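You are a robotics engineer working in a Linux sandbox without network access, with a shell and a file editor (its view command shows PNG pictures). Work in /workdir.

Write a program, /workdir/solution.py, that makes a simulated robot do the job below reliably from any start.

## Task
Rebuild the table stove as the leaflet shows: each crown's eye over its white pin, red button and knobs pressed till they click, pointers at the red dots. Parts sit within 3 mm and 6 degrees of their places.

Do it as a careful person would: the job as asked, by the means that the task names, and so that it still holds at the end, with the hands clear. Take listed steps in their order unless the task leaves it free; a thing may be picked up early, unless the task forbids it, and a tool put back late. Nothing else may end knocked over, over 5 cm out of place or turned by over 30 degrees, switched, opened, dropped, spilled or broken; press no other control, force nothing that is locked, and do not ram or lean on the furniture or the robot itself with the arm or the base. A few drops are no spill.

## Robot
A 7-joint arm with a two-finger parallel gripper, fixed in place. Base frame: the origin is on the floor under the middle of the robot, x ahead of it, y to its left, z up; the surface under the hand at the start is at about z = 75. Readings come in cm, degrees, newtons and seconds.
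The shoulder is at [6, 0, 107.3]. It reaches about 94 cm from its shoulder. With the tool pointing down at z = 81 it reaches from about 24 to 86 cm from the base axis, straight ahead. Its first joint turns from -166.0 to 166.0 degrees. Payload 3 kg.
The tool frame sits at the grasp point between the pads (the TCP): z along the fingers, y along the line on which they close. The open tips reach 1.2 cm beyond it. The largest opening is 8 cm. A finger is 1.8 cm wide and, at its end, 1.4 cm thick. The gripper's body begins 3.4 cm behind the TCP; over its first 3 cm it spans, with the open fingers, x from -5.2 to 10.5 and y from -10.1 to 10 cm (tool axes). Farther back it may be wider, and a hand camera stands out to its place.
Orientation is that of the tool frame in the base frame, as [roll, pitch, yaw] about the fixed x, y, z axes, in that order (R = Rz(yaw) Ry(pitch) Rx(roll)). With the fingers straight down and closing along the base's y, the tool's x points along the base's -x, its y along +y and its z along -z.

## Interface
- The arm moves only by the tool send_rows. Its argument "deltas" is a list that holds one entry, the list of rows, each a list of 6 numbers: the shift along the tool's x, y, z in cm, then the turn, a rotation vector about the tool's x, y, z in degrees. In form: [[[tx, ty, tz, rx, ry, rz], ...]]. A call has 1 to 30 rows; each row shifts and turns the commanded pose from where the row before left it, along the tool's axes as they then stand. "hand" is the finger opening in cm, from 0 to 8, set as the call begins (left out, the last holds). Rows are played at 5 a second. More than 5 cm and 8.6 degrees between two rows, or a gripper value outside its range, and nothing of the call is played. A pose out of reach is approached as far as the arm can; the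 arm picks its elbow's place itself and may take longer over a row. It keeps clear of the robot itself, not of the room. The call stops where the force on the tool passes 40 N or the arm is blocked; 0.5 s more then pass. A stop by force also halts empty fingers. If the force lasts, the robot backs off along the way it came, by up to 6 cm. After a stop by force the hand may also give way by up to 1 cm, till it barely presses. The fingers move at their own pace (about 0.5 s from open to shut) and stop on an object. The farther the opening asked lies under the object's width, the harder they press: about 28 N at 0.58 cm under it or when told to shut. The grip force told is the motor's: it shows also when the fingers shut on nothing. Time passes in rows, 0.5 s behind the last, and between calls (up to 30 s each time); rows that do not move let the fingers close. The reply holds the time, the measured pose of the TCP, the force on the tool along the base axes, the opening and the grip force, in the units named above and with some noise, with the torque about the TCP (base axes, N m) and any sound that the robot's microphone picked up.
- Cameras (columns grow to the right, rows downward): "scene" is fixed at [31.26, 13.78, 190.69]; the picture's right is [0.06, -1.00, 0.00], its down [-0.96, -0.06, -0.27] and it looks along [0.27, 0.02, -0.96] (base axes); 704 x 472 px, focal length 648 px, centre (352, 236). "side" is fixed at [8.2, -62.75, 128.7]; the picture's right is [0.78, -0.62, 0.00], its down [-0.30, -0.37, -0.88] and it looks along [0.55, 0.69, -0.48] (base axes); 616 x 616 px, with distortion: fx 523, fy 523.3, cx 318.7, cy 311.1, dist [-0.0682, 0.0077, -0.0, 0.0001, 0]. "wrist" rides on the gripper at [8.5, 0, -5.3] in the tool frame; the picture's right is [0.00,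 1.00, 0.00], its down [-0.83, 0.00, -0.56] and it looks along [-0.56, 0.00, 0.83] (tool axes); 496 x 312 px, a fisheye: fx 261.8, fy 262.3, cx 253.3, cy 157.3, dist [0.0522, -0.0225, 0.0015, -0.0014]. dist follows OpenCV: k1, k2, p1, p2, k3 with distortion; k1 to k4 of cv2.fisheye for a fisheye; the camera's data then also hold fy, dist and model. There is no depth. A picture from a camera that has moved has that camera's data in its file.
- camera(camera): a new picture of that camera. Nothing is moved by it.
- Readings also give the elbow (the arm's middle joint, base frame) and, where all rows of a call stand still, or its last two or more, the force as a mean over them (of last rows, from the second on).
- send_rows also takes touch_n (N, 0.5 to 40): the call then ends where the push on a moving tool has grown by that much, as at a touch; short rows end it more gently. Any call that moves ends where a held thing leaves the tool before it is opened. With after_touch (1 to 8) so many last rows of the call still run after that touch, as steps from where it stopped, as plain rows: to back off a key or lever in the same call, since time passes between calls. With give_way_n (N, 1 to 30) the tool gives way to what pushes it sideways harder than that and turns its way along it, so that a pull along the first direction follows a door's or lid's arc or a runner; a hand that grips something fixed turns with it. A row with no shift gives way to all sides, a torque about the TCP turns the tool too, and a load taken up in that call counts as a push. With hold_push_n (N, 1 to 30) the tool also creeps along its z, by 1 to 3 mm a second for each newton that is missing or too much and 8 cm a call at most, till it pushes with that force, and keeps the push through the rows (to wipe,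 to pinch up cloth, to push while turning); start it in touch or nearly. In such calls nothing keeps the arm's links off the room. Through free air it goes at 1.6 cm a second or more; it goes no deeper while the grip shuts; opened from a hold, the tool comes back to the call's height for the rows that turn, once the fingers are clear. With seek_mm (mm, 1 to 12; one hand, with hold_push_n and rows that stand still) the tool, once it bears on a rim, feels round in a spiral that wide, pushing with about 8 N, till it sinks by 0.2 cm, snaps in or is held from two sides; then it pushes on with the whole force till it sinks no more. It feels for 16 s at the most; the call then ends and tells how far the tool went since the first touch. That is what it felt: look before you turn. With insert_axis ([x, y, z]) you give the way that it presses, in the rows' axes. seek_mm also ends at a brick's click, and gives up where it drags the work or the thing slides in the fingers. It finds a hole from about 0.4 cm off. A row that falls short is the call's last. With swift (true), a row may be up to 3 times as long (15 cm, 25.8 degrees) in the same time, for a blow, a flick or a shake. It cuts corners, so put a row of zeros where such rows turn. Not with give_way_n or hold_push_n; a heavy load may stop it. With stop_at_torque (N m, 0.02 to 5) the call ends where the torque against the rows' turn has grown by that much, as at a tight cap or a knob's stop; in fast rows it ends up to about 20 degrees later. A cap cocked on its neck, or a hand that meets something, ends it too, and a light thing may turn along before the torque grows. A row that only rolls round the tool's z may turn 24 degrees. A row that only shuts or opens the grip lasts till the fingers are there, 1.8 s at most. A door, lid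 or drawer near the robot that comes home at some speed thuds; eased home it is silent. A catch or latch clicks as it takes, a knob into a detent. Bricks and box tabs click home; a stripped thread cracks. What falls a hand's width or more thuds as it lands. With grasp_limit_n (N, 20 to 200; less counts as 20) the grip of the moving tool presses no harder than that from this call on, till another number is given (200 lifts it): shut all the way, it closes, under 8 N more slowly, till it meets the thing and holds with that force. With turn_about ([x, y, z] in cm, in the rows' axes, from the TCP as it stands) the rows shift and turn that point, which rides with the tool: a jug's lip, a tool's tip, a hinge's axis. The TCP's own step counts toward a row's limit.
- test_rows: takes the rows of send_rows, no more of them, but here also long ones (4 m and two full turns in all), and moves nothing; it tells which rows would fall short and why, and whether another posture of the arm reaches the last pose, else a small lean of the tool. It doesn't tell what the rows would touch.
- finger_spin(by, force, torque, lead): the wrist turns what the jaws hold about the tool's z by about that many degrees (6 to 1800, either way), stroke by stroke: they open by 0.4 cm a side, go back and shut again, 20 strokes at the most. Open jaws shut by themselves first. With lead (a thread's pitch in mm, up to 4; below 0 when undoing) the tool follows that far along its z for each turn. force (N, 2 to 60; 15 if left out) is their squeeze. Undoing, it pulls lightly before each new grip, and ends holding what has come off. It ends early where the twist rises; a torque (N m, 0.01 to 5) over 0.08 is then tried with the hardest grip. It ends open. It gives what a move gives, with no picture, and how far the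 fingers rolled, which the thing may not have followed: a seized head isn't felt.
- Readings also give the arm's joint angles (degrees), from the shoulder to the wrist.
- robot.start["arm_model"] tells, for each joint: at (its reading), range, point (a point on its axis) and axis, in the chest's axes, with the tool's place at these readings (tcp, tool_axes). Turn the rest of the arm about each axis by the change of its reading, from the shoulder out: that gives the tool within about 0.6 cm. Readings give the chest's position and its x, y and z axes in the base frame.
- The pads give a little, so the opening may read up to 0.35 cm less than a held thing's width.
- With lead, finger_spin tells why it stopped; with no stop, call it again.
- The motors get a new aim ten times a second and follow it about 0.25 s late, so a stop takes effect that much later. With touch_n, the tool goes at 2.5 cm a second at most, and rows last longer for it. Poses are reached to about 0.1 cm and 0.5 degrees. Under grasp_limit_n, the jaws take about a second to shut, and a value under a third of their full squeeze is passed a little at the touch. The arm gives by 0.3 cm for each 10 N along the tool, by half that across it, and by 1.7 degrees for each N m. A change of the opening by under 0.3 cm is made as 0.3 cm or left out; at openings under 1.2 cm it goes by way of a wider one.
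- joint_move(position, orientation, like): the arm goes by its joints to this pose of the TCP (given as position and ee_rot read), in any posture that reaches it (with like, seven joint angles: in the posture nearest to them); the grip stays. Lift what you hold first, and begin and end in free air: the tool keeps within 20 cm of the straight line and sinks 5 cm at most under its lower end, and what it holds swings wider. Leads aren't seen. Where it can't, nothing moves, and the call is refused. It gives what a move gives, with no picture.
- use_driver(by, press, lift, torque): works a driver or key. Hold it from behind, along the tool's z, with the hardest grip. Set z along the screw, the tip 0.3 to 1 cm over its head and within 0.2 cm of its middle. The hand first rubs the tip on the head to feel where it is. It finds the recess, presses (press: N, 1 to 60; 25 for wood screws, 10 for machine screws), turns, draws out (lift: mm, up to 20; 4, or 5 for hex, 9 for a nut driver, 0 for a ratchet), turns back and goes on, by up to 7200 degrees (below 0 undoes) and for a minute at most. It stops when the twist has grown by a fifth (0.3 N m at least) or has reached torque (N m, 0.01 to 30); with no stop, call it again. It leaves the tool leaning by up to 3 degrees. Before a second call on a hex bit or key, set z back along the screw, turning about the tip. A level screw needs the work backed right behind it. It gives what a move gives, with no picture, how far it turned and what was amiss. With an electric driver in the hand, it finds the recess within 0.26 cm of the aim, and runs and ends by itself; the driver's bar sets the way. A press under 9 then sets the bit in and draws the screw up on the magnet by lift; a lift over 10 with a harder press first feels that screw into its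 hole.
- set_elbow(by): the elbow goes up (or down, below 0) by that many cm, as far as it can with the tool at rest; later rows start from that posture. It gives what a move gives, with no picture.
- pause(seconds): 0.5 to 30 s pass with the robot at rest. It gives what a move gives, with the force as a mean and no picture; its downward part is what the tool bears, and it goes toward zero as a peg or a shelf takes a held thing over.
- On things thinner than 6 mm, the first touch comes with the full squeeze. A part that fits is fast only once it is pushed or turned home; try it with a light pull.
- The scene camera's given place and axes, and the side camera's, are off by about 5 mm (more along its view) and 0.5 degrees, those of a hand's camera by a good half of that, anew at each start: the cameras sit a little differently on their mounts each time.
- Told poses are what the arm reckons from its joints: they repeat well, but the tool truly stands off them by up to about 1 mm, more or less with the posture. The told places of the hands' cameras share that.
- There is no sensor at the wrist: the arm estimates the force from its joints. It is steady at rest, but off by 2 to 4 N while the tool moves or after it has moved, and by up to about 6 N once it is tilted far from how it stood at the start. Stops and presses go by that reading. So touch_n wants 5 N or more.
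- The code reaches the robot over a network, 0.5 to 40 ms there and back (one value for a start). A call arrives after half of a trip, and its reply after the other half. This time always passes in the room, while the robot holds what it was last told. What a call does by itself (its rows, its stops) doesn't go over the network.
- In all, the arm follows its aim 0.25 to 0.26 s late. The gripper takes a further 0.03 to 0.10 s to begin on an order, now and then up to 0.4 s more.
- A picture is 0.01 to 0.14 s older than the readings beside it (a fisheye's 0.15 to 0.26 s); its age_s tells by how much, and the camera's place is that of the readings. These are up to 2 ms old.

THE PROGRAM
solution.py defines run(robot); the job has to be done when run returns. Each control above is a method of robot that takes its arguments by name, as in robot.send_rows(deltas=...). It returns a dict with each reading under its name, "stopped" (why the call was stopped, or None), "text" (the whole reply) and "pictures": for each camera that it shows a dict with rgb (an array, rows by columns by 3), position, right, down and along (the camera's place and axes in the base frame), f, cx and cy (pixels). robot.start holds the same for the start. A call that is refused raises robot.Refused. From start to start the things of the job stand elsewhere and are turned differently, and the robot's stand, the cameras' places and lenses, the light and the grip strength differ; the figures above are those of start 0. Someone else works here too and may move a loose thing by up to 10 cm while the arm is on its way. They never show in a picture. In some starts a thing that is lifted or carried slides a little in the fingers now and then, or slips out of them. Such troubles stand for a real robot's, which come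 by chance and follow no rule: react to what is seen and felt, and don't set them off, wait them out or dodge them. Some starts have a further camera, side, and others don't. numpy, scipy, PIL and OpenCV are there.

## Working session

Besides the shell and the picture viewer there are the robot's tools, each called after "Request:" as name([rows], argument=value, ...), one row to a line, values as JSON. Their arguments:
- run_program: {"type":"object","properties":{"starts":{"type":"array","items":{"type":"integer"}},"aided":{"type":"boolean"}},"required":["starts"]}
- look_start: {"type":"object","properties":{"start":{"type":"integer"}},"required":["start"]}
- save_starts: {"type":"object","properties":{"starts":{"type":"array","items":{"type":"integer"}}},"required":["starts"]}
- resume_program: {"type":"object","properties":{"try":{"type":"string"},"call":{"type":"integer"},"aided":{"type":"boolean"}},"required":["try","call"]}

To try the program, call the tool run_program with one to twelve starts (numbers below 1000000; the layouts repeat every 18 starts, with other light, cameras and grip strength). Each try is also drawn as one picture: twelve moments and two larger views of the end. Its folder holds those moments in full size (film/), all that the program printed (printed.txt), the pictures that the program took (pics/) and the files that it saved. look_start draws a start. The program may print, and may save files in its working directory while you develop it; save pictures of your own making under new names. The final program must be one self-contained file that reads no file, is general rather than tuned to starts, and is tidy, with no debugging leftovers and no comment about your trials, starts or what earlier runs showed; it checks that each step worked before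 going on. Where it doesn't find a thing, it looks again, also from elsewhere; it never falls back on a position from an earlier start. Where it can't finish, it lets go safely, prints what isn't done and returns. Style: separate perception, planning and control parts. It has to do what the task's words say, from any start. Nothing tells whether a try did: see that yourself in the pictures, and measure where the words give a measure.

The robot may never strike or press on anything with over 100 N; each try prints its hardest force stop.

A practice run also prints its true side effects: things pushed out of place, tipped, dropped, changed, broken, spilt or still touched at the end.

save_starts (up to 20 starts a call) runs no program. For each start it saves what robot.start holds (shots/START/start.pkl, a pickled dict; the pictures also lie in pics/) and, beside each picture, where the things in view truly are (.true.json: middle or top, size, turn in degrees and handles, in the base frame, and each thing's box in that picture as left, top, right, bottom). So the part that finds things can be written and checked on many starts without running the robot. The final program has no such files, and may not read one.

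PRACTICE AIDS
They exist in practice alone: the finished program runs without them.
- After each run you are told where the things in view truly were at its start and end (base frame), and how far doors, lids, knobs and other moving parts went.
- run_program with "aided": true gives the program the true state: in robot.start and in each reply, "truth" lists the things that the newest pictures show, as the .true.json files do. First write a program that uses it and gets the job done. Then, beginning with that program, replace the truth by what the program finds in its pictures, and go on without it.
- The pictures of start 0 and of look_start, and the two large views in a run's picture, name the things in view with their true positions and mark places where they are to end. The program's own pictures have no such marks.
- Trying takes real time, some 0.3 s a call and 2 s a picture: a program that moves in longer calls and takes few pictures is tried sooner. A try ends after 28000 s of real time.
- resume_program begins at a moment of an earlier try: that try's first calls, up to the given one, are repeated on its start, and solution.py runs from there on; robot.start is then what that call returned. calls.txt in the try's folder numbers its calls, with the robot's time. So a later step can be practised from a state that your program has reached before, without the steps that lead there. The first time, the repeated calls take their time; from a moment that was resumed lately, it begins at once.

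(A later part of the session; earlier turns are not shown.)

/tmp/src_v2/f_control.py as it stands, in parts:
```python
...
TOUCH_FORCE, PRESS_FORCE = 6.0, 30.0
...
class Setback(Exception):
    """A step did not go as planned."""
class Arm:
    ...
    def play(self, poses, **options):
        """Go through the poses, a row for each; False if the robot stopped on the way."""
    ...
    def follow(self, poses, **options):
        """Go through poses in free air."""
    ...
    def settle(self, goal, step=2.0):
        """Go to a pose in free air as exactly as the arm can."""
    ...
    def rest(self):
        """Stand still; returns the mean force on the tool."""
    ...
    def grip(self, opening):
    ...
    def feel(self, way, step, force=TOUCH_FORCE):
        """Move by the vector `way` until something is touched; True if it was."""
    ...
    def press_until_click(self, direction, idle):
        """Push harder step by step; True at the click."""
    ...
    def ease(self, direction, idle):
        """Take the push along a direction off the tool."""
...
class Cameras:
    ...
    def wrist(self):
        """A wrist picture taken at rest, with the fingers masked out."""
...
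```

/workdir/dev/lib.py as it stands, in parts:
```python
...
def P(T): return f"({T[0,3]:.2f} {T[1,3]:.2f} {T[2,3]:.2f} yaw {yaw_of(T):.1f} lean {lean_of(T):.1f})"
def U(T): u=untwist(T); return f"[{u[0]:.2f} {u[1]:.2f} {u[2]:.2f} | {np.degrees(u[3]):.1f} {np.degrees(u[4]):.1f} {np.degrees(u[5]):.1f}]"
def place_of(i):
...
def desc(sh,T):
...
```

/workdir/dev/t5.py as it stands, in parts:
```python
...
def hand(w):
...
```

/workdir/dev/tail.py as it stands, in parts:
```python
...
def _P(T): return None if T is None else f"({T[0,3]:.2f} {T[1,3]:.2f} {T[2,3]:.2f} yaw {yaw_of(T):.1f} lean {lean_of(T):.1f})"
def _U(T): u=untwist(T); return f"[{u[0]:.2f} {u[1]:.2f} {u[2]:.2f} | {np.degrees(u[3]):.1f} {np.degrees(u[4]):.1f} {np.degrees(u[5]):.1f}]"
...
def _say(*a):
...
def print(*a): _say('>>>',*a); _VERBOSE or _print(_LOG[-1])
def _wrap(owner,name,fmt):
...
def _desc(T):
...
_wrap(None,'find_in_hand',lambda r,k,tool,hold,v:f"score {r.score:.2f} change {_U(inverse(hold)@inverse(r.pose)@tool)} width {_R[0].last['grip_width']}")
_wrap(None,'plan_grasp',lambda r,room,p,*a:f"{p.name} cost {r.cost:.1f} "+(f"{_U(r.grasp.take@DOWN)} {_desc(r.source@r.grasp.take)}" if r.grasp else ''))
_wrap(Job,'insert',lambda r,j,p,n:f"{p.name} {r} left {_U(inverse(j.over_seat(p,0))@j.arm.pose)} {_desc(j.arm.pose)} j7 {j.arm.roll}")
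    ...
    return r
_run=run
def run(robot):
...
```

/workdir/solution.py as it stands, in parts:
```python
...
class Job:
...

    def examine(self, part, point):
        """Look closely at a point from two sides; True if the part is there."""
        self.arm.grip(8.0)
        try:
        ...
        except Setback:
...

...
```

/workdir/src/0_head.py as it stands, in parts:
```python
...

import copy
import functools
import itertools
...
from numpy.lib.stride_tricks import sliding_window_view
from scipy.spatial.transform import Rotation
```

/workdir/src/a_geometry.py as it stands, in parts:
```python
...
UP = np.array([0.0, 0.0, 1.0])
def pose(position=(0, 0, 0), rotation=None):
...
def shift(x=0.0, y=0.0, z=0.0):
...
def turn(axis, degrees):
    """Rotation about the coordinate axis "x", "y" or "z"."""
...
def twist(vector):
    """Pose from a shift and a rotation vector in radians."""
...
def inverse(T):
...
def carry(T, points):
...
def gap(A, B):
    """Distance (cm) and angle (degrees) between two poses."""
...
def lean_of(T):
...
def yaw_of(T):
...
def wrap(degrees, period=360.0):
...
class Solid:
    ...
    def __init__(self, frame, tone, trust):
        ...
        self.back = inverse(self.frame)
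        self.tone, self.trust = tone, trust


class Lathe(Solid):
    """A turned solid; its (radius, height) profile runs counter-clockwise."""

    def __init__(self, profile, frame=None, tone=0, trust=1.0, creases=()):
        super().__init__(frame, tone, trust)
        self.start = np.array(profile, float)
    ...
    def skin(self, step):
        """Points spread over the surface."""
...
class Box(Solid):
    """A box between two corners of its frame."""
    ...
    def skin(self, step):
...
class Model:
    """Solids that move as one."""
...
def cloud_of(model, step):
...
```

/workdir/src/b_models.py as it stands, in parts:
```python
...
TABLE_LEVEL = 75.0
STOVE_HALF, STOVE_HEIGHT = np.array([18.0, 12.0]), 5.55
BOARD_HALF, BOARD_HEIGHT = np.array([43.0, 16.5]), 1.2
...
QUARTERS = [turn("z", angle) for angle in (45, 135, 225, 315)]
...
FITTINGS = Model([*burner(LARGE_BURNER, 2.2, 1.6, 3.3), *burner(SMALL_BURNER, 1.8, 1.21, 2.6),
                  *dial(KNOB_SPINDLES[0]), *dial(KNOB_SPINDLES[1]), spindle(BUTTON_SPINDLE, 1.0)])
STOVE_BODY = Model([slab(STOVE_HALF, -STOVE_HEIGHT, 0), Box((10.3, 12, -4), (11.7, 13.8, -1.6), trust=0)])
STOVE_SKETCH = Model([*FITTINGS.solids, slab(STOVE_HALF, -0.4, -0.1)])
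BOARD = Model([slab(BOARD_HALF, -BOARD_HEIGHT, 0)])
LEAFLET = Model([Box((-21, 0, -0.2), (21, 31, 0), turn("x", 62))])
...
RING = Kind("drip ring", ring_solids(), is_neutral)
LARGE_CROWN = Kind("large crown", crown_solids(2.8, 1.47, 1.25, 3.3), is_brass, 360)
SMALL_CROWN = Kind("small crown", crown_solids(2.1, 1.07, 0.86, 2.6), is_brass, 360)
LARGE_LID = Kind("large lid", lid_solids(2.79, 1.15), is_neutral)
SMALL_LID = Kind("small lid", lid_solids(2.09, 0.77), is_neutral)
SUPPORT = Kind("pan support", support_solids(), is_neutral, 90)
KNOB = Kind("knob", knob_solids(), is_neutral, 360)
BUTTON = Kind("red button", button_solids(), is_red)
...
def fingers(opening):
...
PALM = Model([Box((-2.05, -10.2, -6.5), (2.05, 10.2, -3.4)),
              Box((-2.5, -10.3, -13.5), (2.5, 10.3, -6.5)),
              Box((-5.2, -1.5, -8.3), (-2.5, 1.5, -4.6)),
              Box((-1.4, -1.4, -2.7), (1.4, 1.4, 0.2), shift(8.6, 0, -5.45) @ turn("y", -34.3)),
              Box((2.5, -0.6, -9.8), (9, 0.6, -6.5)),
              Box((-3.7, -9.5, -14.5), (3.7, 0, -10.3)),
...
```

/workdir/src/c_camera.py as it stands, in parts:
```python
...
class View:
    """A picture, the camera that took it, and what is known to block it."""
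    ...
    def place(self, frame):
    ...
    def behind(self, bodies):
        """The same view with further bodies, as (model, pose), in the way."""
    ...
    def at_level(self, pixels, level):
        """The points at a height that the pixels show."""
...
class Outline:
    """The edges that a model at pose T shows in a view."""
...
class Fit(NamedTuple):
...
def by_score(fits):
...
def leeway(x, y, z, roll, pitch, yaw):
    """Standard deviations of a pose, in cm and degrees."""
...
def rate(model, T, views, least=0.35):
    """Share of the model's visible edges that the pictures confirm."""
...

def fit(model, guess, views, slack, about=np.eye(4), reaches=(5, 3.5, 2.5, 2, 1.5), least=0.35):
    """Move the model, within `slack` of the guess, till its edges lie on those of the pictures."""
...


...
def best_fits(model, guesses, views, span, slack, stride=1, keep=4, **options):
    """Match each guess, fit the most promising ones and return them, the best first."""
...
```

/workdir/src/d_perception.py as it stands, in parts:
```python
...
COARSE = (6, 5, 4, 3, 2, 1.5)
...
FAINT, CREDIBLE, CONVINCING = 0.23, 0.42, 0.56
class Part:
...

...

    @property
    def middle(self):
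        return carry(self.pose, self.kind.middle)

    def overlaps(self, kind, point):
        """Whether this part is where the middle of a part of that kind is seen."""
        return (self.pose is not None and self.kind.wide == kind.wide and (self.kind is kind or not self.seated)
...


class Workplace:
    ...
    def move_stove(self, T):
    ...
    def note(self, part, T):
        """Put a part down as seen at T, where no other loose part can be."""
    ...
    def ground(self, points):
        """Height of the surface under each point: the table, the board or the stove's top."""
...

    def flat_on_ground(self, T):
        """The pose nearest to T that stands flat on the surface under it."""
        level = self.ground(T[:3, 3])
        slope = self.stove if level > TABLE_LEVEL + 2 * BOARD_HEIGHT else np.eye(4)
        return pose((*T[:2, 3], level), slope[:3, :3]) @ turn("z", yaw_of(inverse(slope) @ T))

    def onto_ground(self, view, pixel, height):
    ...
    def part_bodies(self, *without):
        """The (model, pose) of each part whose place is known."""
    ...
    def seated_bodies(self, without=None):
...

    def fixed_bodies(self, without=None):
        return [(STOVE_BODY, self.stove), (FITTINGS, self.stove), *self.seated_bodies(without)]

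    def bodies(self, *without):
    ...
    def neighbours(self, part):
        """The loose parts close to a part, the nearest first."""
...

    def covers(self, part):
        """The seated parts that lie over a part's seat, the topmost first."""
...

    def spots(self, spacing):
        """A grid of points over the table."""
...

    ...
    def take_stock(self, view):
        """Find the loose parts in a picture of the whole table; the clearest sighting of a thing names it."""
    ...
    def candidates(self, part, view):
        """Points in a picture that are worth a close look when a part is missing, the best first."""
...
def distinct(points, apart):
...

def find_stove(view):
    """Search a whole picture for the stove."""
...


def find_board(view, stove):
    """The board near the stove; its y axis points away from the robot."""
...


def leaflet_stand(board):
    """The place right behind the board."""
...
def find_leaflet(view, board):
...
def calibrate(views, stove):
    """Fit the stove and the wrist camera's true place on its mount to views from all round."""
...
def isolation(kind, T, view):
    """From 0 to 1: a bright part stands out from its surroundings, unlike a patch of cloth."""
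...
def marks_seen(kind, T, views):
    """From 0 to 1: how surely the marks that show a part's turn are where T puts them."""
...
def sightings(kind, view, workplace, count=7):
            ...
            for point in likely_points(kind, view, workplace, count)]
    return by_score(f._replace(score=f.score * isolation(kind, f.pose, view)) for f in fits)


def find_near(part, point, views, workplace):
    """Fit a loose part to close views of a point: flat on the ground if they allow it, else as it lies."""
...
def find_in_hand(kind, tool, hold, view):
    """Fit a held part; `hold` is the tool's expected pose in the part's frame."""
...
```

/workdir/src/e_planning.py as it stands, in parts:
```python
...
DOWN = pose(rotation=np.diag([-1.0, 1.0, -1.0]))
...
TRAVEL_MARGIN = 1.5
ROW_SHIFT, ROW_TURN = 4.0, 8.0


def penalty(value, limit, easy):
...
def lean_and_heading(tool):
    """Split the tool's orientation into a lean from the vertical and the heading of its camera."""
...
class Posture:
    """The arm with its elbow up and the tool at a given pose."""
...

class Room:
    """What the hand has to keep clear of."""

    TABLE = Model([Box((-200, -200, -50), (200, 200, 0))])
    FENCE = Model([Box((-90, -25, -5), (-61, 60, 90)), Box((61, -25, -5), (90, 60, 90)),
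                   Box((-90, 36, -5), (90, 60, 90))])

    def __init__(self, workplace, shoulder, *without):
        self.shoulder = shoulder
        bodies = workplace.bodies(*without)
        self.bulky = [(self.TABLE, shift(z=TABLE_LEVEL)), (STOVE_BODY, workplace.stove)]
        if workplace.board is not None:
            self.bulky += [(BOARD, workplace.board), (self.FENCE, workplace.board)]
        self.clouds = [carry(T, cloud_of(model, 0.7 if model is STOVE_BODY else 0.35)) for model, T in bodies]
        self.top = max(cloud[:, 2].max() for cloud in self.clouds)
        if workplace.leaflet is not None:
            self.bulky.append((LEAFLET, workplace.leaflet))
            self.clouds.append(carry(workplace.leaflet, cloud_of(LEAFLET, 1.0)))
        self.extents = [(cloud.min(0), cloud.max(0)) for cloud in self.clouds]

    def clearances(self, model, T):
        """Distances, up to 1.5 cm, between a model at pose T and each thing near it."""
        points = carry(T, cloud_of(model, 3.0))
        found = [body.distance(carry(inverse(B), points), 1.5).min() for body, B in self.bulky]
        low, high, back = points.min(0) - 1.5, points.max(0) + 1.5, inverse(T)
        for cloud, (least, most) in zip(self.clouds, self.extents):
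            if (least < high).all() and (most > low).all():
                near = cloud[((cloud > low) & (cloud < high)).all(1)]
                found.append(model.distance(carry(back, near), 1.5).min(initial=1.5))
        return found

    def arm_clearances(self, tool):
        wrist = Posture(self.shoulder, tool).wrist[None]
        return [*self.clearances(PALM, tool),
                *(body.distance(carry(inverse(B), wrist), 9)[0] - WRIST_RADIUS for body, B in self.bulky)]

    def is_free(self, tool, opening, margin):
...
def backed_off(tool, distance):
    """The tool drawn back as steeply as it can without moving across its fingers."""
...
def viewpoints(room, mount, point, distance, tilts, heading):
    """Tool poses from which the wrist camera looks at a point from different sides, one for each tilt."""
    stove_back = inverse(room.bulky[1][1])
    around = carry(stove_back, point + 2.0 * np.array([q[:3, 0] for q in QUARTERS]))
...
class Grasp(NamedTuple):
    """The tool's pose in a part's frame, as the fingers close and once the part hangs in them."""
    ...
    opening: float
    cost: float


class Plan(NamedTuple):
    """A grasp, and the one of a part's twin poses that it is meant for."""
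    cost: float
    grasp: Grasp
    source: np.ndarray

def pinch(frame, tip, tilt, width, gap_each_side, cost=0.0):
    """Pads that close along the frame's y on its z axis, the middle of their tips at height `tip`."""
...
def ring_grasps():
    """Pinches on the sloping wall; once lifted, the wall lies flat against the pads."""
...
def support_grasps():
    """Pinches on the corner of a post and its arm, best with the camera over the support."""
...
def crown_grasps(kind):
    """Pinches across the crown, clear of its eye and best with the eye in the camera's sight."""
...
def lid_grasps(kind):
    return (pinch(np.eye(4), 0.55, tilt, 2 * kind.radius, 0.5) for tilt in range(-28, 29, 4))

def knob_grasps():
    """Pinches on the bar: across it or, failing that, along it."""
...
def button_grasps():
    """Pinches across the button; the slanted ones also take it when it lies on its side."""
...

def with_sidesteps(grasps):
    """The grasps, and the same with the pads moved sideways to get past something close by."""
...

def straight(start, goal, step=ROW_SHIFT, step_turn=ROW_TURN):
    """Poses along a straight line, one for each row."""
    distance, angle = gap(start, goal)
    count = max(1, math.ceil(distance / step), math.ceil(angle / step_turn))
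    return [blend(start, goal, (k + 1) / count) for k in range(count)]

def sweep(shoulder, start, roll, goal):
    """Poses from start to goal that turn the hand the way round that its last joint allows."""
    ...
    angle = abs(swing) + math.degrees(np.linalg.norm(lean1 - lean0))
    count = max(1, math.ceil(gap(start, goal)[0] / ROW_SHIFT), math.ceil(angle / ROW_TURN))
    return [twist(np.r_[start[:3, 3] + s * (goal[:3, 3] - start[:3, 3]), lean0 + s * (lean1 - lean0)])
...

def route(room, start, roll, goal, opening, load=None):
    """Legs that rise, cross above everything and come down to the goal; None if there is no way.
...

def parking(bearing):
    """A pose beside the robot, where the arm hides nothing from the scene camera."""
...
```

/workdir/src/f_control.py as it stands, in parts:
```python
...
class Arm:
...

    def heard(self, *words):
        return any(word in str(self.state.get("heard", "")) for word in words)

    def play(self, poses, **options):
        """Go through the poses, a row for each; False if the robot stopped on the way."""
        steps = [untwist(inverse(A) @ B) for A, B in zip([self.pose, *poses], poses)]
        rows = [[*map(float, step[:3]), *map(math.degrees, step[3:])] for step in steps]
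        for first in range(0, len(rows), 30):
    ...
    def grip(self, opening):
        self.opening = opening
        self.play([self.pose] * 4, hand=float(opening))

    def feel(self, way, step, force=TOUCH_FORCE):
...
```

```bash
cd /workdir && python - <<'P'
def sub(f,a,b):
    s=open(f).read(); assert s.count(a)==1,(f,a,s.count(a)); open(f,'w').write(s.replace(a,b))
def between(f,a,b,new):
    s=open(f).read(); i=s.index(a); j=s.index(b,i) if b else len(s); open(f,'w').write(s[:i]+new+s[j:])
f='src/d_perception.py'
sub(f,'''    return by_score(f._replace(score=f.score * isolation(kind, f.pose, view)) for f in fits)
''','''    return by_score(Fit(T, score * isolation(kind, T, view) * (0.7 if workplace.on_stove(T[:3, 3]) else 1.0))
                    for T, score in fits)
''')
sub(f,'''        level = self.ground(T[:3, 3])
        slope = self.stove if level > TABLE_LEVEL + 2 * BOARD_HEIGHT else np.eye(4)
        return pose((*T[:2, 3], level), slope[:3, :3]) @ turn("z", yaw_of(inverse(slope) @ T))
''','''        slope = self.stove if self.on_stove(T[:3, 3]) else np.eye(4)
        return pose((*T[:2, 3], self.ground(T[:3, 3])), slope[:3, :3]) @ turn("z", yaw_of(inverse(slope) @ T))
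''')
sub(f,'''    def flat_on_ground(''','''    def on_stove(self, point):
        return self.ground(point) > TABLE_LEVEL + 2 * BOARD_HEIGHT

    def flat_on_ground(''')
between(f,'    def covers(self, part):','    def spots(','''    def in_the_way(self, part):
        """The parts that have to come off the stove before this one goes on, the topmost first."""
        later = self.parts[self.parts.index(part) + 1:]
        return [p for p in later[::-1] if (np.allclose(p.seat[:2, 3], part.seat[:2, 3]) if p.seated else
                                           p.pose is not None and self.on_stove(p.middle))]

''')
f='src/c_camera.py'
sub(f,'''def fit(model, guess''','''def share_in_sight(model, T, views):
    """The largest share of a model's edges that one of the views could show."""
    return max(o.trust.sum() / o.whole for o in (Outline(model, T, view) for view in views))


def fit(model, guess''')
f='src/e_planning.py'
sub(f,'''ROW_SHIFT, ROW_TURN = 4.0, 8.0
''','''ROW_SHIFT, ROW_TURN = 4.0, 8.0
CARRY_SHIFT, DESCENT_SHIFT = 2.5, 1.2  # shorter rows with a part in the hand, and on the way down
''')
between(f,'class Room:','    def clearances(','''class Room:
    """What the hand has to keep clear of."""

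    TABLE = Model([Box((-200, -200, -50), (200, 200, 0))])
    FENCE = Model([Box((-90, -25, -5), (-61, 60, 90)), Box((61, -25, -5), (90, 60, 90)),
                   Box((-90, 36, -5), (90, 60, 90))])

    def __init__(self, workplace, shoulder, *without):
        self.shoulder, self.board, self.stove = shoulder, workplace.board, workplace.stove
        self.bulky = [(self.TABLE, shift(z=TABLE_LEVEL)), (STOVE_BODY, self.stove), (BOARD, self.board),
                      (self.FENCE, self.board), (LEAFLET, workplace.leaflet)]
        things = [carry(T, cloud_of(model, 0.7 if model is STOVE_BODY else 0.35))
                  for model, T in workplace.bodies(*without)]
        self.things = np.vstack(things)
        self.top = self.things[:, 2].max()
        self.clouds = [*things, carry(workplace.leaflet, cloud_of(LEAFLET, 1.0))]
        self.extents = [(cloud.min(0), cloud.max(0)) for cloud in self.clouds]

    @staticmethod
    def cells(points):
        return tuple(np.clip(np.round(points[:, :2]).astype(int) + 120, 0, 240).T)

    @functools.cached_property
    def relief(self):
        """For each square centimetre, the height of the tallest thing near it."""
        heights = np.full((241, 241), TABLE_LEVEL + 3.5, np.float32)
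        np.maximum.at(heights, self.cells(self.things), self.things[:, 2])
        return cv2.dilate(heights, np.ones((7, 7)))

    def rise_needed(self, points):
        """How far the points have to go up to pass over what is under them."""
        return (self.relief[self.cells(points)] + TRAVEL_MARGIN - points[:, 2]).max()

''')
sub(f,'stove_back = inverse(room.bulky[1][1])','stove_back = inverse(room.stove)')
between(f,'def with_sidesteps(','def straight(','''def rim_grasps(kind):
    """Pinches across a small part from any side, for one that has tumbled; the nearer its top the better."""
    rim = kind.cloud[np.hypot(*kind.cloud[:, :2].T) > kind.radius - 0.03][:len(kind.core.skin(0.35))]
    core = kind.core.skin(0.35)
    heights = core[np.hypot(*core[:, :2].T) > kind.radius - 0.03, 2]
    waist = shift(z=(heights.min() + heights.max()) / 2)
    angles = range(0, 360, 10) if kind.marks else [0]
    for angle, tilt in itertools.product(angles, range(-180, 180, 6)):
        for aside, depth in ((0, 0.6), (0, 0.3), (0.45, 0.35), (-0.45, 0.35), (0.65, 0.2), (-0.65, 0.2)):
            tool = waist @ turn("z", angle) @ turn("y", tilt) @ DOWN @ shift(aside, 0, depth - 1.2)
            yield Grasp(tool, tool, 2 * kind.radius, 2 * kind.radius + 1.0, 4 + abs(tilt) / 6 + 2 * abs(aside) - depth)


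def with_sidesteps(grasps):
    """The grasps, and the same with the pads moved sideways to get past something close by."""
    return [g._replace(take=g.take @ shift(x), hold=g.hold @ shift(x), cost=g.cost + 3 * abs(x))
            for g in grasps for x in (0, -0.35, 0.35)]


GRASPS = {RING: list(ring_grasps()), SUPPORT: list(support_grasps()),
          KNOB: with_sidesteps(knob_grasps()), BUTTON: with_sidesteps(button_grasps()),
          **{kind: list(crown_grasps(kind)) for kind in (LARGE_CROWN, SMALL_CROWN)},
          **{kind: with_sidesteps(lid_grasps(kind)) for kind in (LARGE_LID, SMALL_LID)}}


def twins(kind, T):
    """The poses in which a part looks as it does at T."""
    return [T @ turn("z", angle) for angle in range(0, 360, kind.period or 10)]


def release_opening(grasp):
    return max(grasp.width + 0.9, 1.3)


def easiest(room, poses, grip, opening, bound=math.inf, least=0.1):
    """The cost of the easiest of a part's poses for a hand at `grip`, and that pose."""
    options = sorted(((Posture(room.shoulder, T @ grip).cost, T) for T in poses), key=lambda option: option[0])
    best = None
    for cost, T in options:
        if cost >= bound:
            break
        cost += room.cost(T @ grip, opening, least)
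        if cost < bound:
            above = backed_off(T @ grip, 4.0)
            cost += room.cost(above, opening) + Posture(room.shoulder, above).cost
        if cost < bound:
            bound, best = cost, T
    return (math.inf, None) if best is None else (bound, best)


def plan_release(room, kind, targets, grasp, bound=math.inf):
    """The easiest of the target poses to let a part go in, and its cost."""
    least = -0.45 if kind is RING else 0.05
    return easiest(room, targets, grasp.hold, release_opening(grasp), bound, least)


def plan_grasp(room, part, targets=None, shunned=(), least=0.1):
    """The easiest way to take a part and, if there are target poses, to bring it to one of them."""
    kind, bound, best = part.kind, math.inf, None
    tumbled = targets is None and not kind.wide and lean_of(part.pose) > 25
    sources = np.array(twins(kind, part.pose))
    for grasp in sorted([*GRASPS[kind], *(rim_grasps(kind) if tumbled else ())], key=lambda g: g.cost):
        if grasp.cost >= bound:
            break
        tools = sources @ grasp.take
        handy = (tools[:, 2, 2] < -0.5) & (np.abs(tools[:, 2, 1]) < (0.2 if tumbled else 0.7))
        poses = [T for T, tool in zip(sources[handy], tools[handy])
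                 if not any(distance < 2 and angle < 12 for distance, angle in (gap(tool, s) for s in shunned))]
        cost, source = easiest(room, poses, grasp.take, grasp.opening, bound - grasp.cost, least)
        if source is not None and targets is not None:
            cost += plan_release(room, kind, targets, grasp, bound - grasp.cost - cost)[0]
        if cost < math.inf:
            bound, best = grasp.cost + cost, Plan(grasp, source)
    return best


def free_spots(workplace, room, part):
    """Level, empty places in easy reach where a part can be set down, the nearest first."""
    rim = (part.kind.radius + 2) * np.array([T[:3, 0] for T in QUARTERS])
    spots = []
    for spot in workplace.spots(3.0):
        levels, on_board = workplace.ground(spot + rim), carry(inverse(workplace.board), spot)
        if (np.ptp(levels) < 0.1 and 40 < np.linalg.norm((spot - room.shoulder)[:2]) < 68
                and -30 < on_board[1] < 10 and abs(on_board[0]) < 45):
            space = np.linalg.norm(room.things[::7, :2] - spot[:2], axis=1).min() - part.kind.radius
            if space > 3:
                crowding = 4 * max(0.0, 10 - space)
                spots.append((crowding + np.linalg.norm(spot - part.middle), shift(*spot[:2], levels[0])))
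    return [spot for _, spot in sorted(spots, key=lambda entry: entry[0])]


def plan_set_down(room, kind, grasp, spots):
    """The pose over one of the spots in which a held part is let go, as low and upright as can be."""
    ways = itertools.product(range(0, 121, 10), (0.0, 0.5, 2.0))
    for lean, drop in sorted(ways, key=lambda way: way[0] + 15 * way[1]):
        leans = [twist(np.r_[0, 0, 0, grasp.hold[:3, 1] * math.radians(angle)]) for angle in (lean, -lean)]
        tipped = min(leans, key=lambda T: (T @ grasp.hold)[2, 2]) @ pose(-kind.middle)
        raised = shift(z=drop - carry(tipped, kind.cloud)[:, 2].min()) @ tipped
        for spot in spots:
            _, resting = plan_release(room, kind, [spot @ turn("z", yaw) @ raised for yaw in range(0, 360, 15)], grasp)
            if resting is not None:
                return resting
    return None


''')
sub(f,'''    rim = kind.cloud[np.hypot(*kind.cloud[:, :2].T) > kind.radius - 0.03][:len(kind.core.skin(0.35))]
''','')
sub(f,'''    cost: float
    grasp: Grasp
    source''','''    grasp: Grasp
    source''')
between(f,'def route(','def parking(','''def through(poses, step):
    """Poses along straight lines from each of the given ones to the next."""
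    return [T for A, B in zip(poses, poses[1:]) for T in straight(A, B, step)]


def route(room, start, roll, goal, opening, load=None):
    """Legs that rise, cross over what is in the way and come down to the goal; None if there is no way.

    `load` holds the points of a held part in the tool's frame.  The empty hand crosses above
    everything; a part is carried slowly and no higher than it needs to be.
    """
    points = np.vstack([cloud_of(PALM, 3.0), cloud_of(fingers(round(opening, 1)), 3.0), *([] if load is None else [load])])
    direct, hub = [start, *sweep(room.shoulder, start, roll, goal)], carry(room.board, (0, -10, 0))
    bulge = np.sqrt(np.abs(np.sin(np.linspace(0, np.pi, len(direct)))))
    for extra, detour in itertools.product((0, 8), (0, 0.25, 0.5, 0.9)):
        path = [shift(*(detour * share * (hub - T[:3, 3])[:2])) @ T for T, share in zip(direct, bulge)]
        levels = np.array([T[2, 3] + room.rise_needed(carry(T, points)) for T in path])
        if load is None:
            levels = np.maximum(levels, [room.top + TRAVEL_MARGIN - (points @ T[2, :3]).min() for T in path])
        levels = np.minimum(np.maximum.accumulate(levels), np.maximum.accumulate(levels[::-1])[::-1])
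        levels = maximum_filter1d(levels, 3) + extra
        path = [shift(z=max(0.0, level - T[2, 3])) @ T for T, level in zip(path, levels)]
        if all(27 < Posture(room.shoulder, T).reach < 71.2 and room.is_free(T, opening, 0.8) for T in path[1:-1]):
            step = ROW_SHIFT if load is None else CARRY_SHIFT
            legs = [straight(start, path[0], step), through(path, step), straight(path[-1], goal, DESCENT_SHIFT)]
            return [leg for leg, begin in zip(legs, (start, path[0], path[-1])) if max(gap(begin, leg[-1])) > 0.3]
    return None


''')
sub(f,'count = max(1, math.ceil(distance / step), math.ceil(angle / step_turn))','count = max(1, math.ceil(distance / step - 0.05), math.ceil(angle / step_turn - 0.05))')
sub(f,'def sweep(shoulder, start, roll, goal):','def sweep(shoulder, start, roll, goal, step=ROW_SHIFT):')
sub(f,'math.ceil(gap(start, goal)[0] / ROW_SHIFT)','math.ceil(gap(start, goal)[0] / step)')
sub(f,'''    direct, hub = [start, *sweep(room.shoulder, start, roll, goal)], carry(room.board, (0, -10, 0))
''','''    step = ROW_SHIFT if load is None else CARRY_SHIFT
    direct, hub = [start, *sweep(room.shoulder, start, roll, goal, 0.9 * step)], carry(room.board, (0, -10, 0))
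''')
sub(f,'''            step = ROW_SHIFT if load is None else CARRY_SHIFT
            legs =''','''            legs =''')
sub('src/0_head.py','from scipy.spatial','from scipy.ndimage import maximum_filter1d\nfrom scipy.spatial')
sub('src/0_head.py','import copy\n','import collections\nimport copy\n')
f='src/f_control.py'
sub(f,'''    def heard(self, *words):''','''    @property
    def empty(self):
        """Whether the fingers have met."""
        return self.width < 0.05

    def heard(self, *words):''')
P
cat > src/g_task.py <<'P'
# ============================================================================
# The job: look, take, carry, seat and check each part in turn
# ============================================================================

ATTEMPTS = 9
ENTRY = {RING: 0.5, LARGE_CROWN: 0.9, SMALL_CROWN: 0.9, LARGE_LID: 0.7, SMALL_LID: 0.7,
         SUPPORT: 0.7, KNOB: 1.4, BUTTON: 1.0}  # height over its seat at which a part begins to engage
CLICKING = (KNOB, BUTTON)
NUDGES = [(0, 0), (0, 0), (0.1, 0), (-0.1, 0), (0, 0.1), (0, -0.1)]
AT_A_GLANCE, ON_CLOSE_LOOK, ON_INSPECTION = (0.2, 0.22, 3.0), (0.27, 0.3, 4.5), (0.35, 0.45, 6.0)


def misplacement(part, stove):
    """How far a part is off its seat: sideways (cm), in height at its rim (cm) and in turn (degrees)."""
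    error = inverse(stove @ part.seat) @ part.pose
    height = abs(error[2, 3]) + part.kind.radius * math.sin(math.radians(min(lean_of(error), 90)))
    twisted = abs(wrap(yaw_of(error), part.kind.period)) if part.kind.period else 0.0
    return np.array([math.hypot(*carry(error, part.kind.middle)[:2]), height, twisted])


class Job:
    def __init__(self, robot):
        self.arm = Arm(robot)
        self.cameras = Cameras(robot, self.arm)
        self.place = Workplace()
        self.first_view = View(robot.start["pictures"]["scene"])
        self.held = self.grasp = self.goal = None
        self.shunned, self.side, self.disturbed = [], -1, False

    # ---- getting about ------------------------------------------------------

    def room(self, *without):
        return Room(self.place, self.arm.shoulder, self.held, *without)

    def travel(self, goal):
        load = self.held and carry(inverse(self.grasp.hold), cloud_of(self.held.kind.model, 1.0))
        legs = route(self.room(), self.arm.pose, self.arm.roll, goal, self.arm.width, load)
        if legs is None:
            raise Setback("there is no free way")
        for leg in legs:
            self.arm.follow(leg)
            self.check_grip()

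    def park(self):
        """Move the arm out of the scene camera's sight."""
        if self.place.board is None:
            ahead = carry(self.first_view.frame, (0, 0, 110))
            goal = parking(math.degrees(math.atan2(ahead[1], ahead[0])) + 75 * self.side)
            self.arm.follow(straight(self.arm.pose, shift(z=max(0, 110 - self.arm.pose[2, 3])) @ self.arm.pose))
            self.arm.follow(sweep(self.arm.shoulder, self.arm.pose, self.arm.roll, goal))
        else:
            self.travel(parking(yaw_of(self.place.board) + 90 + 65 * self.side))

    # ---- looking -------------------------------------------------------------

    def views_of(self, point, distance, tilts):
        """Wrist pictures of a point from different sides, as far as the arm gets there."""
        self.arm.grip(8.0)
        views = []
        for tool in viewpoints(self.room(), self.cameras.mount, point, distance, tilts, self.arm.heading):
            self.travel(tool)
            views.append(self.cameras.wrist())
        return views

    def read_furniture(self, view, stove):
        """Note the stove, the board and the leaflet as a scene picture shows them."""
        board = find_board(view, stove)
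        if board.score < CREDIBLE and self.place.board is None:
            raise Setback("the board is not to be seen")
        if board.score >= CREDIBLE:
            self.place.board = board.pose
        self.place.move_stove(stove)
        leaflet = find_leaflet(view, self.place.board)
        self.place.leaflet = leaflet.pose if leaflet.score > CREDIBLE else leaflet_stand(self.place.board)

    def get_bearings(self):
        """Find the stove, then calibrate both cameras on it."""
        view = self.first_view
        for _ in range(4):
            try:
                stove = find_stove(view)
                if stove.score < CREDIBLE:
                    raise Setback("the stove is not to be seen")
                self.read_furniture(view, stove.pose)
                self.calibrate_wrist_camera()
                self.calibrate_scene_camera()
                return
            except Setback as setback:
                print(f"Looking again: {setback}.")
                self.park()
                self.side = -self.side
                view = self.cameras.view("scene")
        raise Setback("the stove was not found")

    def calibrate_wrist_camera(self):
        views = self.views_of(self.place.stove[:3, 3], 25, (0, -20, 20, 0, 20, -20))
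        if len(views) < 3:
            raise Setback("the stove is out of reach")
        rough = best_fits(FITTINGS, [self.place.stove], views, 3.0, leeway(1, 1, 1, 2, 2, 3), 2, reaches=COARSE)[0]
        stove, correction = calibrate(views, rough.pose)
        if min(rate(FITTINGS, stove, [view]) for view in views) < CREDIBLE:
            raise Setback("the stove is not where it was seen")
        self.cameras.corrections["wrist"] = correction
        self.place.move_stove(stove)

    def calibrate_scene_camera(self):
        self.park()
        view, stove = self.cameras.view("scene"), self.place.stove
        seen = best_fits(FITTINGS, [stove], [view], 2.5, leeway(2, 2, 1.5, 0.01, 0.01, 1))[0]
        if seen.score < CREDIBLE:
            raise Setback("the stove is not where it was seen")
        view.place(stove @ inverse(seen.pose) @ view.frame)
        self.cameras.corrections["scene"] = inverse(view.told) @ view.frame
        self.read_furniture(view, stove)
        self.place.take_stock(view)

    def survey(self):
        """Look over the whole table again; returns the picture."""
        self.park()
        view = self.cameras.view("scene")
        masked = [view.behind(self.place.seated_bodies())]
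        if fit(FITTINGS, self.place.stove, masked, leeway(0.1, 0.1, 0.1, 0.1, 0.1, 0.2), least=0.2).score < CONVINCING:
            self.find_moved_stove(view)
        self.read_furniture(view, self.place.stove)
        self.place.take_stock(view)
        return view

    def find_moved_stove(self, view):
        self.place.move_stove(find_stove(view, self.place.seated_models()).pose)
        if not self.track_stove(self.views_of(self.place.stove[:3, 3], 30, (0, 0))):
            raise Setback("the stove is not to be seen")

    def track_stove(self, views, about=np.eye(4)):
        """Measure the stove anew, most exactly around a place on it; False if it isn't there."""
        if not views:
            return False
        views = [view.behind(self.place.part_bodies()) for view in views]
        found = fit(FITTINGS, self.place.stove, views, leeway(0.15, 0.15, 0.1, 0.15, 0.15, 0.3), about, least=0.1)
        if found.score < CONVINCING:
            found = by_score([found, *best_fits(FITTINGS, [self.place.stove], views, 2.0, leeway(1, 1, 0.4, 2, 2, 3),
                                                about=about, reaches=COARSE, least=0.1)])[0]
        if found.score >= CREDIBLE:
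            self.place.move_stove(found.pose)
        return found.score >= CREDIBLE

    def track_board(self, views, point):
        """Measure the board anew where its edge runs close to a point."""
        board, views = self.place.board, [view.behind(self.place.bodies()) for view in views]
        about = pose(carry(inverse(board), point))
        if abs(BOARD.distance(about[:3, 3][None] * [1, 1, 0] - UP * 0.6, 99)[0]) < 99:
            found = fit(BOARD, board, views, leeway(0.1, 0.1, 0.002, 0.002, 0.002, 0.1), about, least=0.05)
            if found.score > CONVINCING:
                self.place.board = found.pose

    def examine(self, part, point):
        """Look closely at a point from two sides; True if the part is there."""
        views = self.views_of(point, 17 + part.kind.radius, (0, 0))
        if not views:
            return False
        self.track_board(views, point)
        found = find_near(part, point, [view.behind(self.place.fixed_bodies(part)) for view in views], self.place)
        middle = carry(found.pose, part.kind.middle)
        if (found.score < CREDIBLE or np.linalg.norm(middle - point) > 7
                or any(p.seated and p.kind is part.kind and p.overlaps(p.kind, middle) for p in self.place.parts)):
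            return False
        self.place.note(part, found.pose)
        return True

    def search_views(self):
        """Pictures that between them show the whole table: from either side, then with the wrist camera."""
        yield self.survey()
        self.side = -self.side
        yield self.survey()
        for spot in sorted(self.place.spots(27), key=lambda point: np.linalg.norm(point - self.place.stove[:3, 3])):
            yield from self.views_of(spot, 38, (0,))

    def locate(self, part):
        """Find a loose part: where it was last seen, else wherever a picture suggests."""
        if part.pose is not None and self.examine(part, part.middle):
            return
        part.pose, tried = None, []
        for view in self.search_views():
            fresh = distinct([*tried, *self.place.candidates(part, view)], 2.0)[len(tried):]
            for point in fresh[:2]:
                tried.append(point)
                if self.examine(part, point):
                    return
        part.pose = None
        raise Setback("it is not to be seen")

    # ---- taking and holding ----------------------------------------------------

    def approach(self, part, plan):
        """Bring the hand over a part and look once more; False if it lies otherwise than planned."""
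        grasp, source = plan
        self.travel(backed_off(source @ grasp.take, 4.0))
        view = self.cameras.wrist().behind(self.place.fixed_bodies(part))
        found = fit_turn(part.kind, source, [view], leeway(0.12, 0.12, 0.05, 0.4, 0.4, 0.6), grasp.take, 0.2)
        if found.score < (FAINT + CREDIBLE) / 2:
            raise Setback("it is no longer where it was")
        part.pose = found.pose
        return gap(found.pose, source)[1] < 6

    def take(self, part, targets=None, least=0.1):
        """Pick up a part so that it can be brought to one of the target poses; False if there is no way."""
        for _ in range(3):
            plan = plan_grasp(self.room(part), part, targets, self.shunned, least)
            if plan is None:
                return False
            if self.approach(part, plan):
                self.close_on(part, plan.grasp)
                self.lift(4.5)
                return True
        raise Setback("it is not clear how it lies")

    def close_on(self, part, grasp):
        goal = part.pose @ grasp.take
        self.arm.follow(straight(self.arm.pose, backed_off(goal, 2.5)), hand=grasp.opening)
        self.arm.settle(backed_off(goal, 2.4))
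        for _ in range(2):
            way = goal[:3, 3] - self.arm.pose[:3, 3]
            if np.linalg.norm(way) > 0.25:
                self.arm.feel(way, 0.25, TOUCH_FORCE + 1)
        if gap(self.arm.pose, goal)[0] > 0.35:
            self.shunned.append(goal)
            raise Setback("the hand met something on its way down")
        self.arm.grip(0.0)
        if self.arm.empty or abs(self.arm.width - grasp.width) > (0.8 if part.kind.wide else 0.4):
            raise Setback("the fingers did not close on it")
        self.held, self.grasp, part.seated = part, grasp, False

    def lift(self, height):
        part = self.held
        stopped = self.arm.feel(height * (part.pose[:3, 2] if lean_of(part.pose) < 5 else UP), 0.5, 2 * TOUCH_FORCE)
        self.check_grip()
        if stopped:
            self.release()
            raise Setback("it does not come away")

    def check_grip(self):
        """Notice a part that has left the fingers; it is first looked for under the hand."""
        if self.held and (self.arm.empty or self.arm.width < self.grasp.width - 0.9):
            self.held.pose = self.place.flat_on_ground(self.arm.pose @ inverse(self.grasp.hold))
            self.held, self.disturbed = None, True
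            raise Setback("it slipped out of the fingers")

    def look_at_hand(self):
        """Measure how the part sits in the fingers; returns the picture."""
        view = self.cameras.wrist()
        self.check_grip()
        found = find_in_hand(self.held.kind, self.arm.pose, self.grasp.hold, view)
        if found.score < FAINT:
            raise Setback("it does not sit in the fingers as it should")
        self.held.pose = found.pose
        self.grasp = self.grasp._replace(hold=inverse(found.pose) @ self.arm.pose)
        return view

    def release(self):
        """Open the fingers where they are and draw them clear."""
        self.held.pose, self.held = self.arm.pose @ inverse(self.grasp.hold), None
        self.arm.grip(release_opening(self.grasp))
        self.arm.follow(straight(self.arm.pose, backed_off(self.arm.pose, 5.5), 1.2))

    def set_down(self):
        """Stand the held part on a free spot."""
        part, room = self.held, self.room()
        part.pose = self.arm.pose @ inverse(self.grasp.hold)
        resting = plan_set_down(room, part.kind, self.grasp, free_spots(self.place, room, part)[:16:4])
        if resting is None:
            raise Setback("there is no place to set it down")
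        self.travel(shift(z=3.0) @ resting @ self.grasp.hold)
        idle = self.arm.rest()
        self.arm.feel(-UP * 3.2, 0.2)
        self.check_grip()
        self.arm.ease(-UP, idle)
        self.release()
        part.pose = self.place.flat_on_ground(part.pose)

    def let_go(self):
        """Get back to an empty, open hand above the work."""
        try:
            self.check_grip()
            if self.held:
                self.disturbed = True
                self.arm.play(straight(self.arm.pose, shift(z=2.5) @ self.arm.pose, 1.0))
                self.set_down()
        except Setback as setback:
            print(f"Letting go: {setback}.")
        if self.held:
            self.arm.feel(-UP * (self.arm.pose[2, 3] - TABLE_LEVEL), 0.4)
            self.held.pose, self.held = self.arm.pose @ inverse(self.grasp.hold), None
        self.arm.grip(min(8.0, max(self.arm.opening, self.arm.width + 1.0, 1.3)))
        if self.arm.pose[2, 3] < TABLE_LEVEL + 25:
            self.arm.play(straight(self.arm.pose, backed_off(self.arm.pose, 4.0), 1.2))

    # ---- seating ---------------------------------------------------------------

    def seats(self, part):
        return twins(part.kind, self.place.stove @ part.seat)

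    def over_seat(self, part, height):
        """The tool's pose that holds the part at a height over its seat."""
        twin = min(self.seats(part), key=lambda T: gap(T, self.goal)[1])
        if not part.kind.period:
            twin = twin @ turn("z", yaw_of(inverse(twin) @ self.goal))
        return twin @ shift(z=height) @ self.grasp.hold

    def bring_to_seat(self, part):
        """Carry the held part over its seat."""
        _, self.goal = plan_release(self.room(), part.kind, self.seats(part), self.grasp)
        if self.goal is None:
            raise Setback("it can't be seated as it is held")
        self.travel(self.over_seat(part, ENTRY[part.kind] + 2.5))

    def line_up(self, part):
        """Hold the part just over its seat, judging both in the same picture."""
        height = ENTRY[part.kind] + 0.7
        for _ in range(6):
            planned = self.grasp.hold
            if not self.track_stove([self.look_at_hand()], part.seat):
                raise Setback("the stove is not where it was seen")
            distance, angle = gap(self.arm.pose, self.over_seat(part, height))
            if distance < 0.3 and angle < 2:
                return
            if gap(planned, self.grasp.hold)[1] > 8:
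                self.bring_to_seat(part)
            else:
                self.arm.settle(self.over_seat(part, height), DESCENT_SHIFT)

    def insert(self, part, nudge):
        """Lower the part into its seat by touch; True if it went home."""
        self.arm.settle(shift(*nudge) @ self.over_seat(part, ENTRY[part.kind] + 0.3))
        down, home = -self.place.stove[:3, 2], self.over_seat(part, 0.0)[:3, 3]
        idle = self.arm.rest()
        for force in (TOUCH_FORCE, TOUCH_FORCE + 1):
            left = (home - self.arm.pose[:3, 3]) @ down
            if left > 0.2:
                self.arm.feel(down * (left + 0.2), 0.1, force)
        self.check_grip()
        done = (home - self.arm.pose[:3, 3]) @ down < (0.25 if part.kind.wide else 0.4)
        if done and part.kind in CLICKING:
            done = self.arm.heard("snap", "click") or self.arm.press_until_click(down, idle)
        self.arm.ease(down, idle)
        return done

    def seat(self, part):
        self.look_at_hand()
        self.bring_to_seat(part)
        for nudge in NUDGES:
            self.line_up(part)
            if self.insert(part, nudge):
                self.release()
                return
            self.arm.feel(self.place.stove[:3, 2], 0.4, 2 * TOUCH_FORCE)
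            self.arm.settle(self.over_seat(part, ENTRY[part.kind] + 0.7), DESCENT_SHIFT)
        raise Setback("it does not go into its seat")

    # ---- checking ----------------------------------------------------------------

    def sits_well(self, part, views, limits):
        """Judge from pictures whether a part is on its seat, its marks included."""
        kind, views = part.kind, [view.behind(self.place.bodies(part)) for view in views]
        found = fit_turn(kind, self.place.stove @ part.seat, views, leeway(0.3, 0.3, 0.15, 2, 2, 4), pose(kind.middle), 0.15)
        if found.score < CREDIBLE or marks_seen(kind, found.pose, views) < FAINT:
            return False
        part.pose = found.pose
        return bool((misplacement(part, self.place.stove) < limits).all())

    def passes_close_look(self, part, limits):
        middle = carry(self.place.stove @ part.seat, part.kind.middle)
        views = self.views_of(middle, 17 + part.kind.radius, (0, 0, 0))
        return self.track_stove(views, part.seat) and self.sits_well(part, views, limits)

    def verify(self, part):
        """Check the seating from where the hand is and, in doubt, from more sides."""
        self.arm.grip(8.0)
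        views = [self.cameras.wrist()]
        return (self.track_stove(views, part.seat) and self.sits_well(part, views, AT_A_GLANCE)
                or self.passes_close_look(part, ON_CLOSE_LOOK))

    def inspect(self):
        """Look the stove over; a part that no longer sits right counts as loose again."""
        for _ in range(2):
            views = self.views_of(self.place.stove[:3, 3], 28, (0, 0, 0))
            if self.track_stove(views):
                break
            self.survey()
        else:
            raise Setback("the stove is not to be seen")
        for part in reversed(self.place.parts):
            if part.seated and share_in_sight(part.kind.model, part.pose,
                                              [view.behind(self.place.bodies(part)) for view in views]) > 0.3:
                part.seated = self.sits_well(part, views, ON_INSPECTION) or self.passes_close_look(part, ON_INSPECTION)
        self.disturbed = False

    # ---- the leaflet's steps -----------------------------------------------------

    def move_aside(self, part, least=0.1):
        """Stand a part upright on a free spot; False if there is no way to take it."""
        if not self.take(part, least=least):
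            return False
        self.set_down()
        return True

    def make_room(self, part):
        """For a part that can't be seated from where it lies: move it, or else what hems it in."""
        if self.move_aside(part):
            return
        for other in self.place.neighbours(part):
            if plan_grasp(self.room(part, other), part, shunned=self.shunned):
                self.locate(other)
                if self.move_aside(other):
                    return
        self.shunned = []
        if not self.move_aside(part, least=-0.3):
            raise Setback("no grasp is in reach")

    def advance(self, part):
        """Seat a part, or do what has to be done first."""
        self.locate(part)
        if self.disturbed:
            self.inspect()
            if part is not self.next_part():
                return
        for other in self.place.in_the_way(part):
            other.seated = False
            self.locate(other)
            self.make_room(other)
            return
        if not self.take(part, self.seats(part)):
            self.make_room(part)
            return
        self.seat(part)
        part.seated = self.verify(part)
        if not part.seated:
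            self.disturbed = True
            raise Setback("it does not sit right")

    def next_part(self):
        return next((part for part in self.place.parts if not part.seated), None)

    def rebuild(self):
        self.get_bearings()
        attempts = collections.Counter()
        while attempts[part := self.next_part()] < ATTEMPTS:
            attempts[part] += 1
            try:
                if part is None:
                    self.inspect()
                    if self.next_part() is None:
                        return
                else:
                    self.advance(part)
            except Setback as setback:
                print(f"The {part.name if part else 'last look'}: {setback}.")
                self.let_go()
        raise Setback("too many attempts have failed")


def run(robot):
    job = Job(robot)
    try:
        job.rebuild()
        job.park()
    except (Setback, robot.Refused) as setback:
        print(f"Stopped: {setback}.")
        job.let_go()
    missing = [part.name for part in job.place.parts if not part.seated]
    print(f"Not done: {', '.join(missing)}." if missing else "The stove is rebuilt.")
P
python - <<'P'
def sub(f,a,b):
    s=open(f).read(); assert s.count(a)==1,(f,a,s.count(a)); open(f,'w').write(s.replace(a,b))
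def between(f,a,b,new):
    s=open(f).read(); i=s.index(a); j=s.index(b,i) if b else len(s); open(f,'w').write(s[:i]+new+s[j:])
f='/workdir/src/g_task.py'
between(f,'    def track_board(','    def examine(','''    def track_board(self, views, point):
        """Measure the board anew, most exactly around a point."""
        views = [view.behind(self.place.bodies()) for view in views]
        found = fit(BOARD, self.place.board, views, leeway(0.1, 0.1, 0.002, 0.002, 0.002, 0.1),
                    pose(carry(inverse(self.place.board), point)), least=0.05)
        if found.score > CONVINCING:
            self.place.board = found.pose

''')
f='/workdir/src/f_control.py'
sub(f,'''    @property
    def width(self):''','''    @property
    def heading(self):
        return lean_and_heading(self.pose)[1]

    @property
    def width(self):''')
sub(f,'''    def play(self, poses, **options):
        """Go through the poses, a row for each; False if the robot stopped on the way."""
''','''    def play(self, poses, **options):
        """Go through the poses, a row for each; False if the robot stopped on the way."""
        self.opening = options.get("hand", self.opening)
''')
sub(f,'''        self.opening = opening
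        self.play([self.pose] * 4, hand=float(opening))
''','''        if opening != self.opening:
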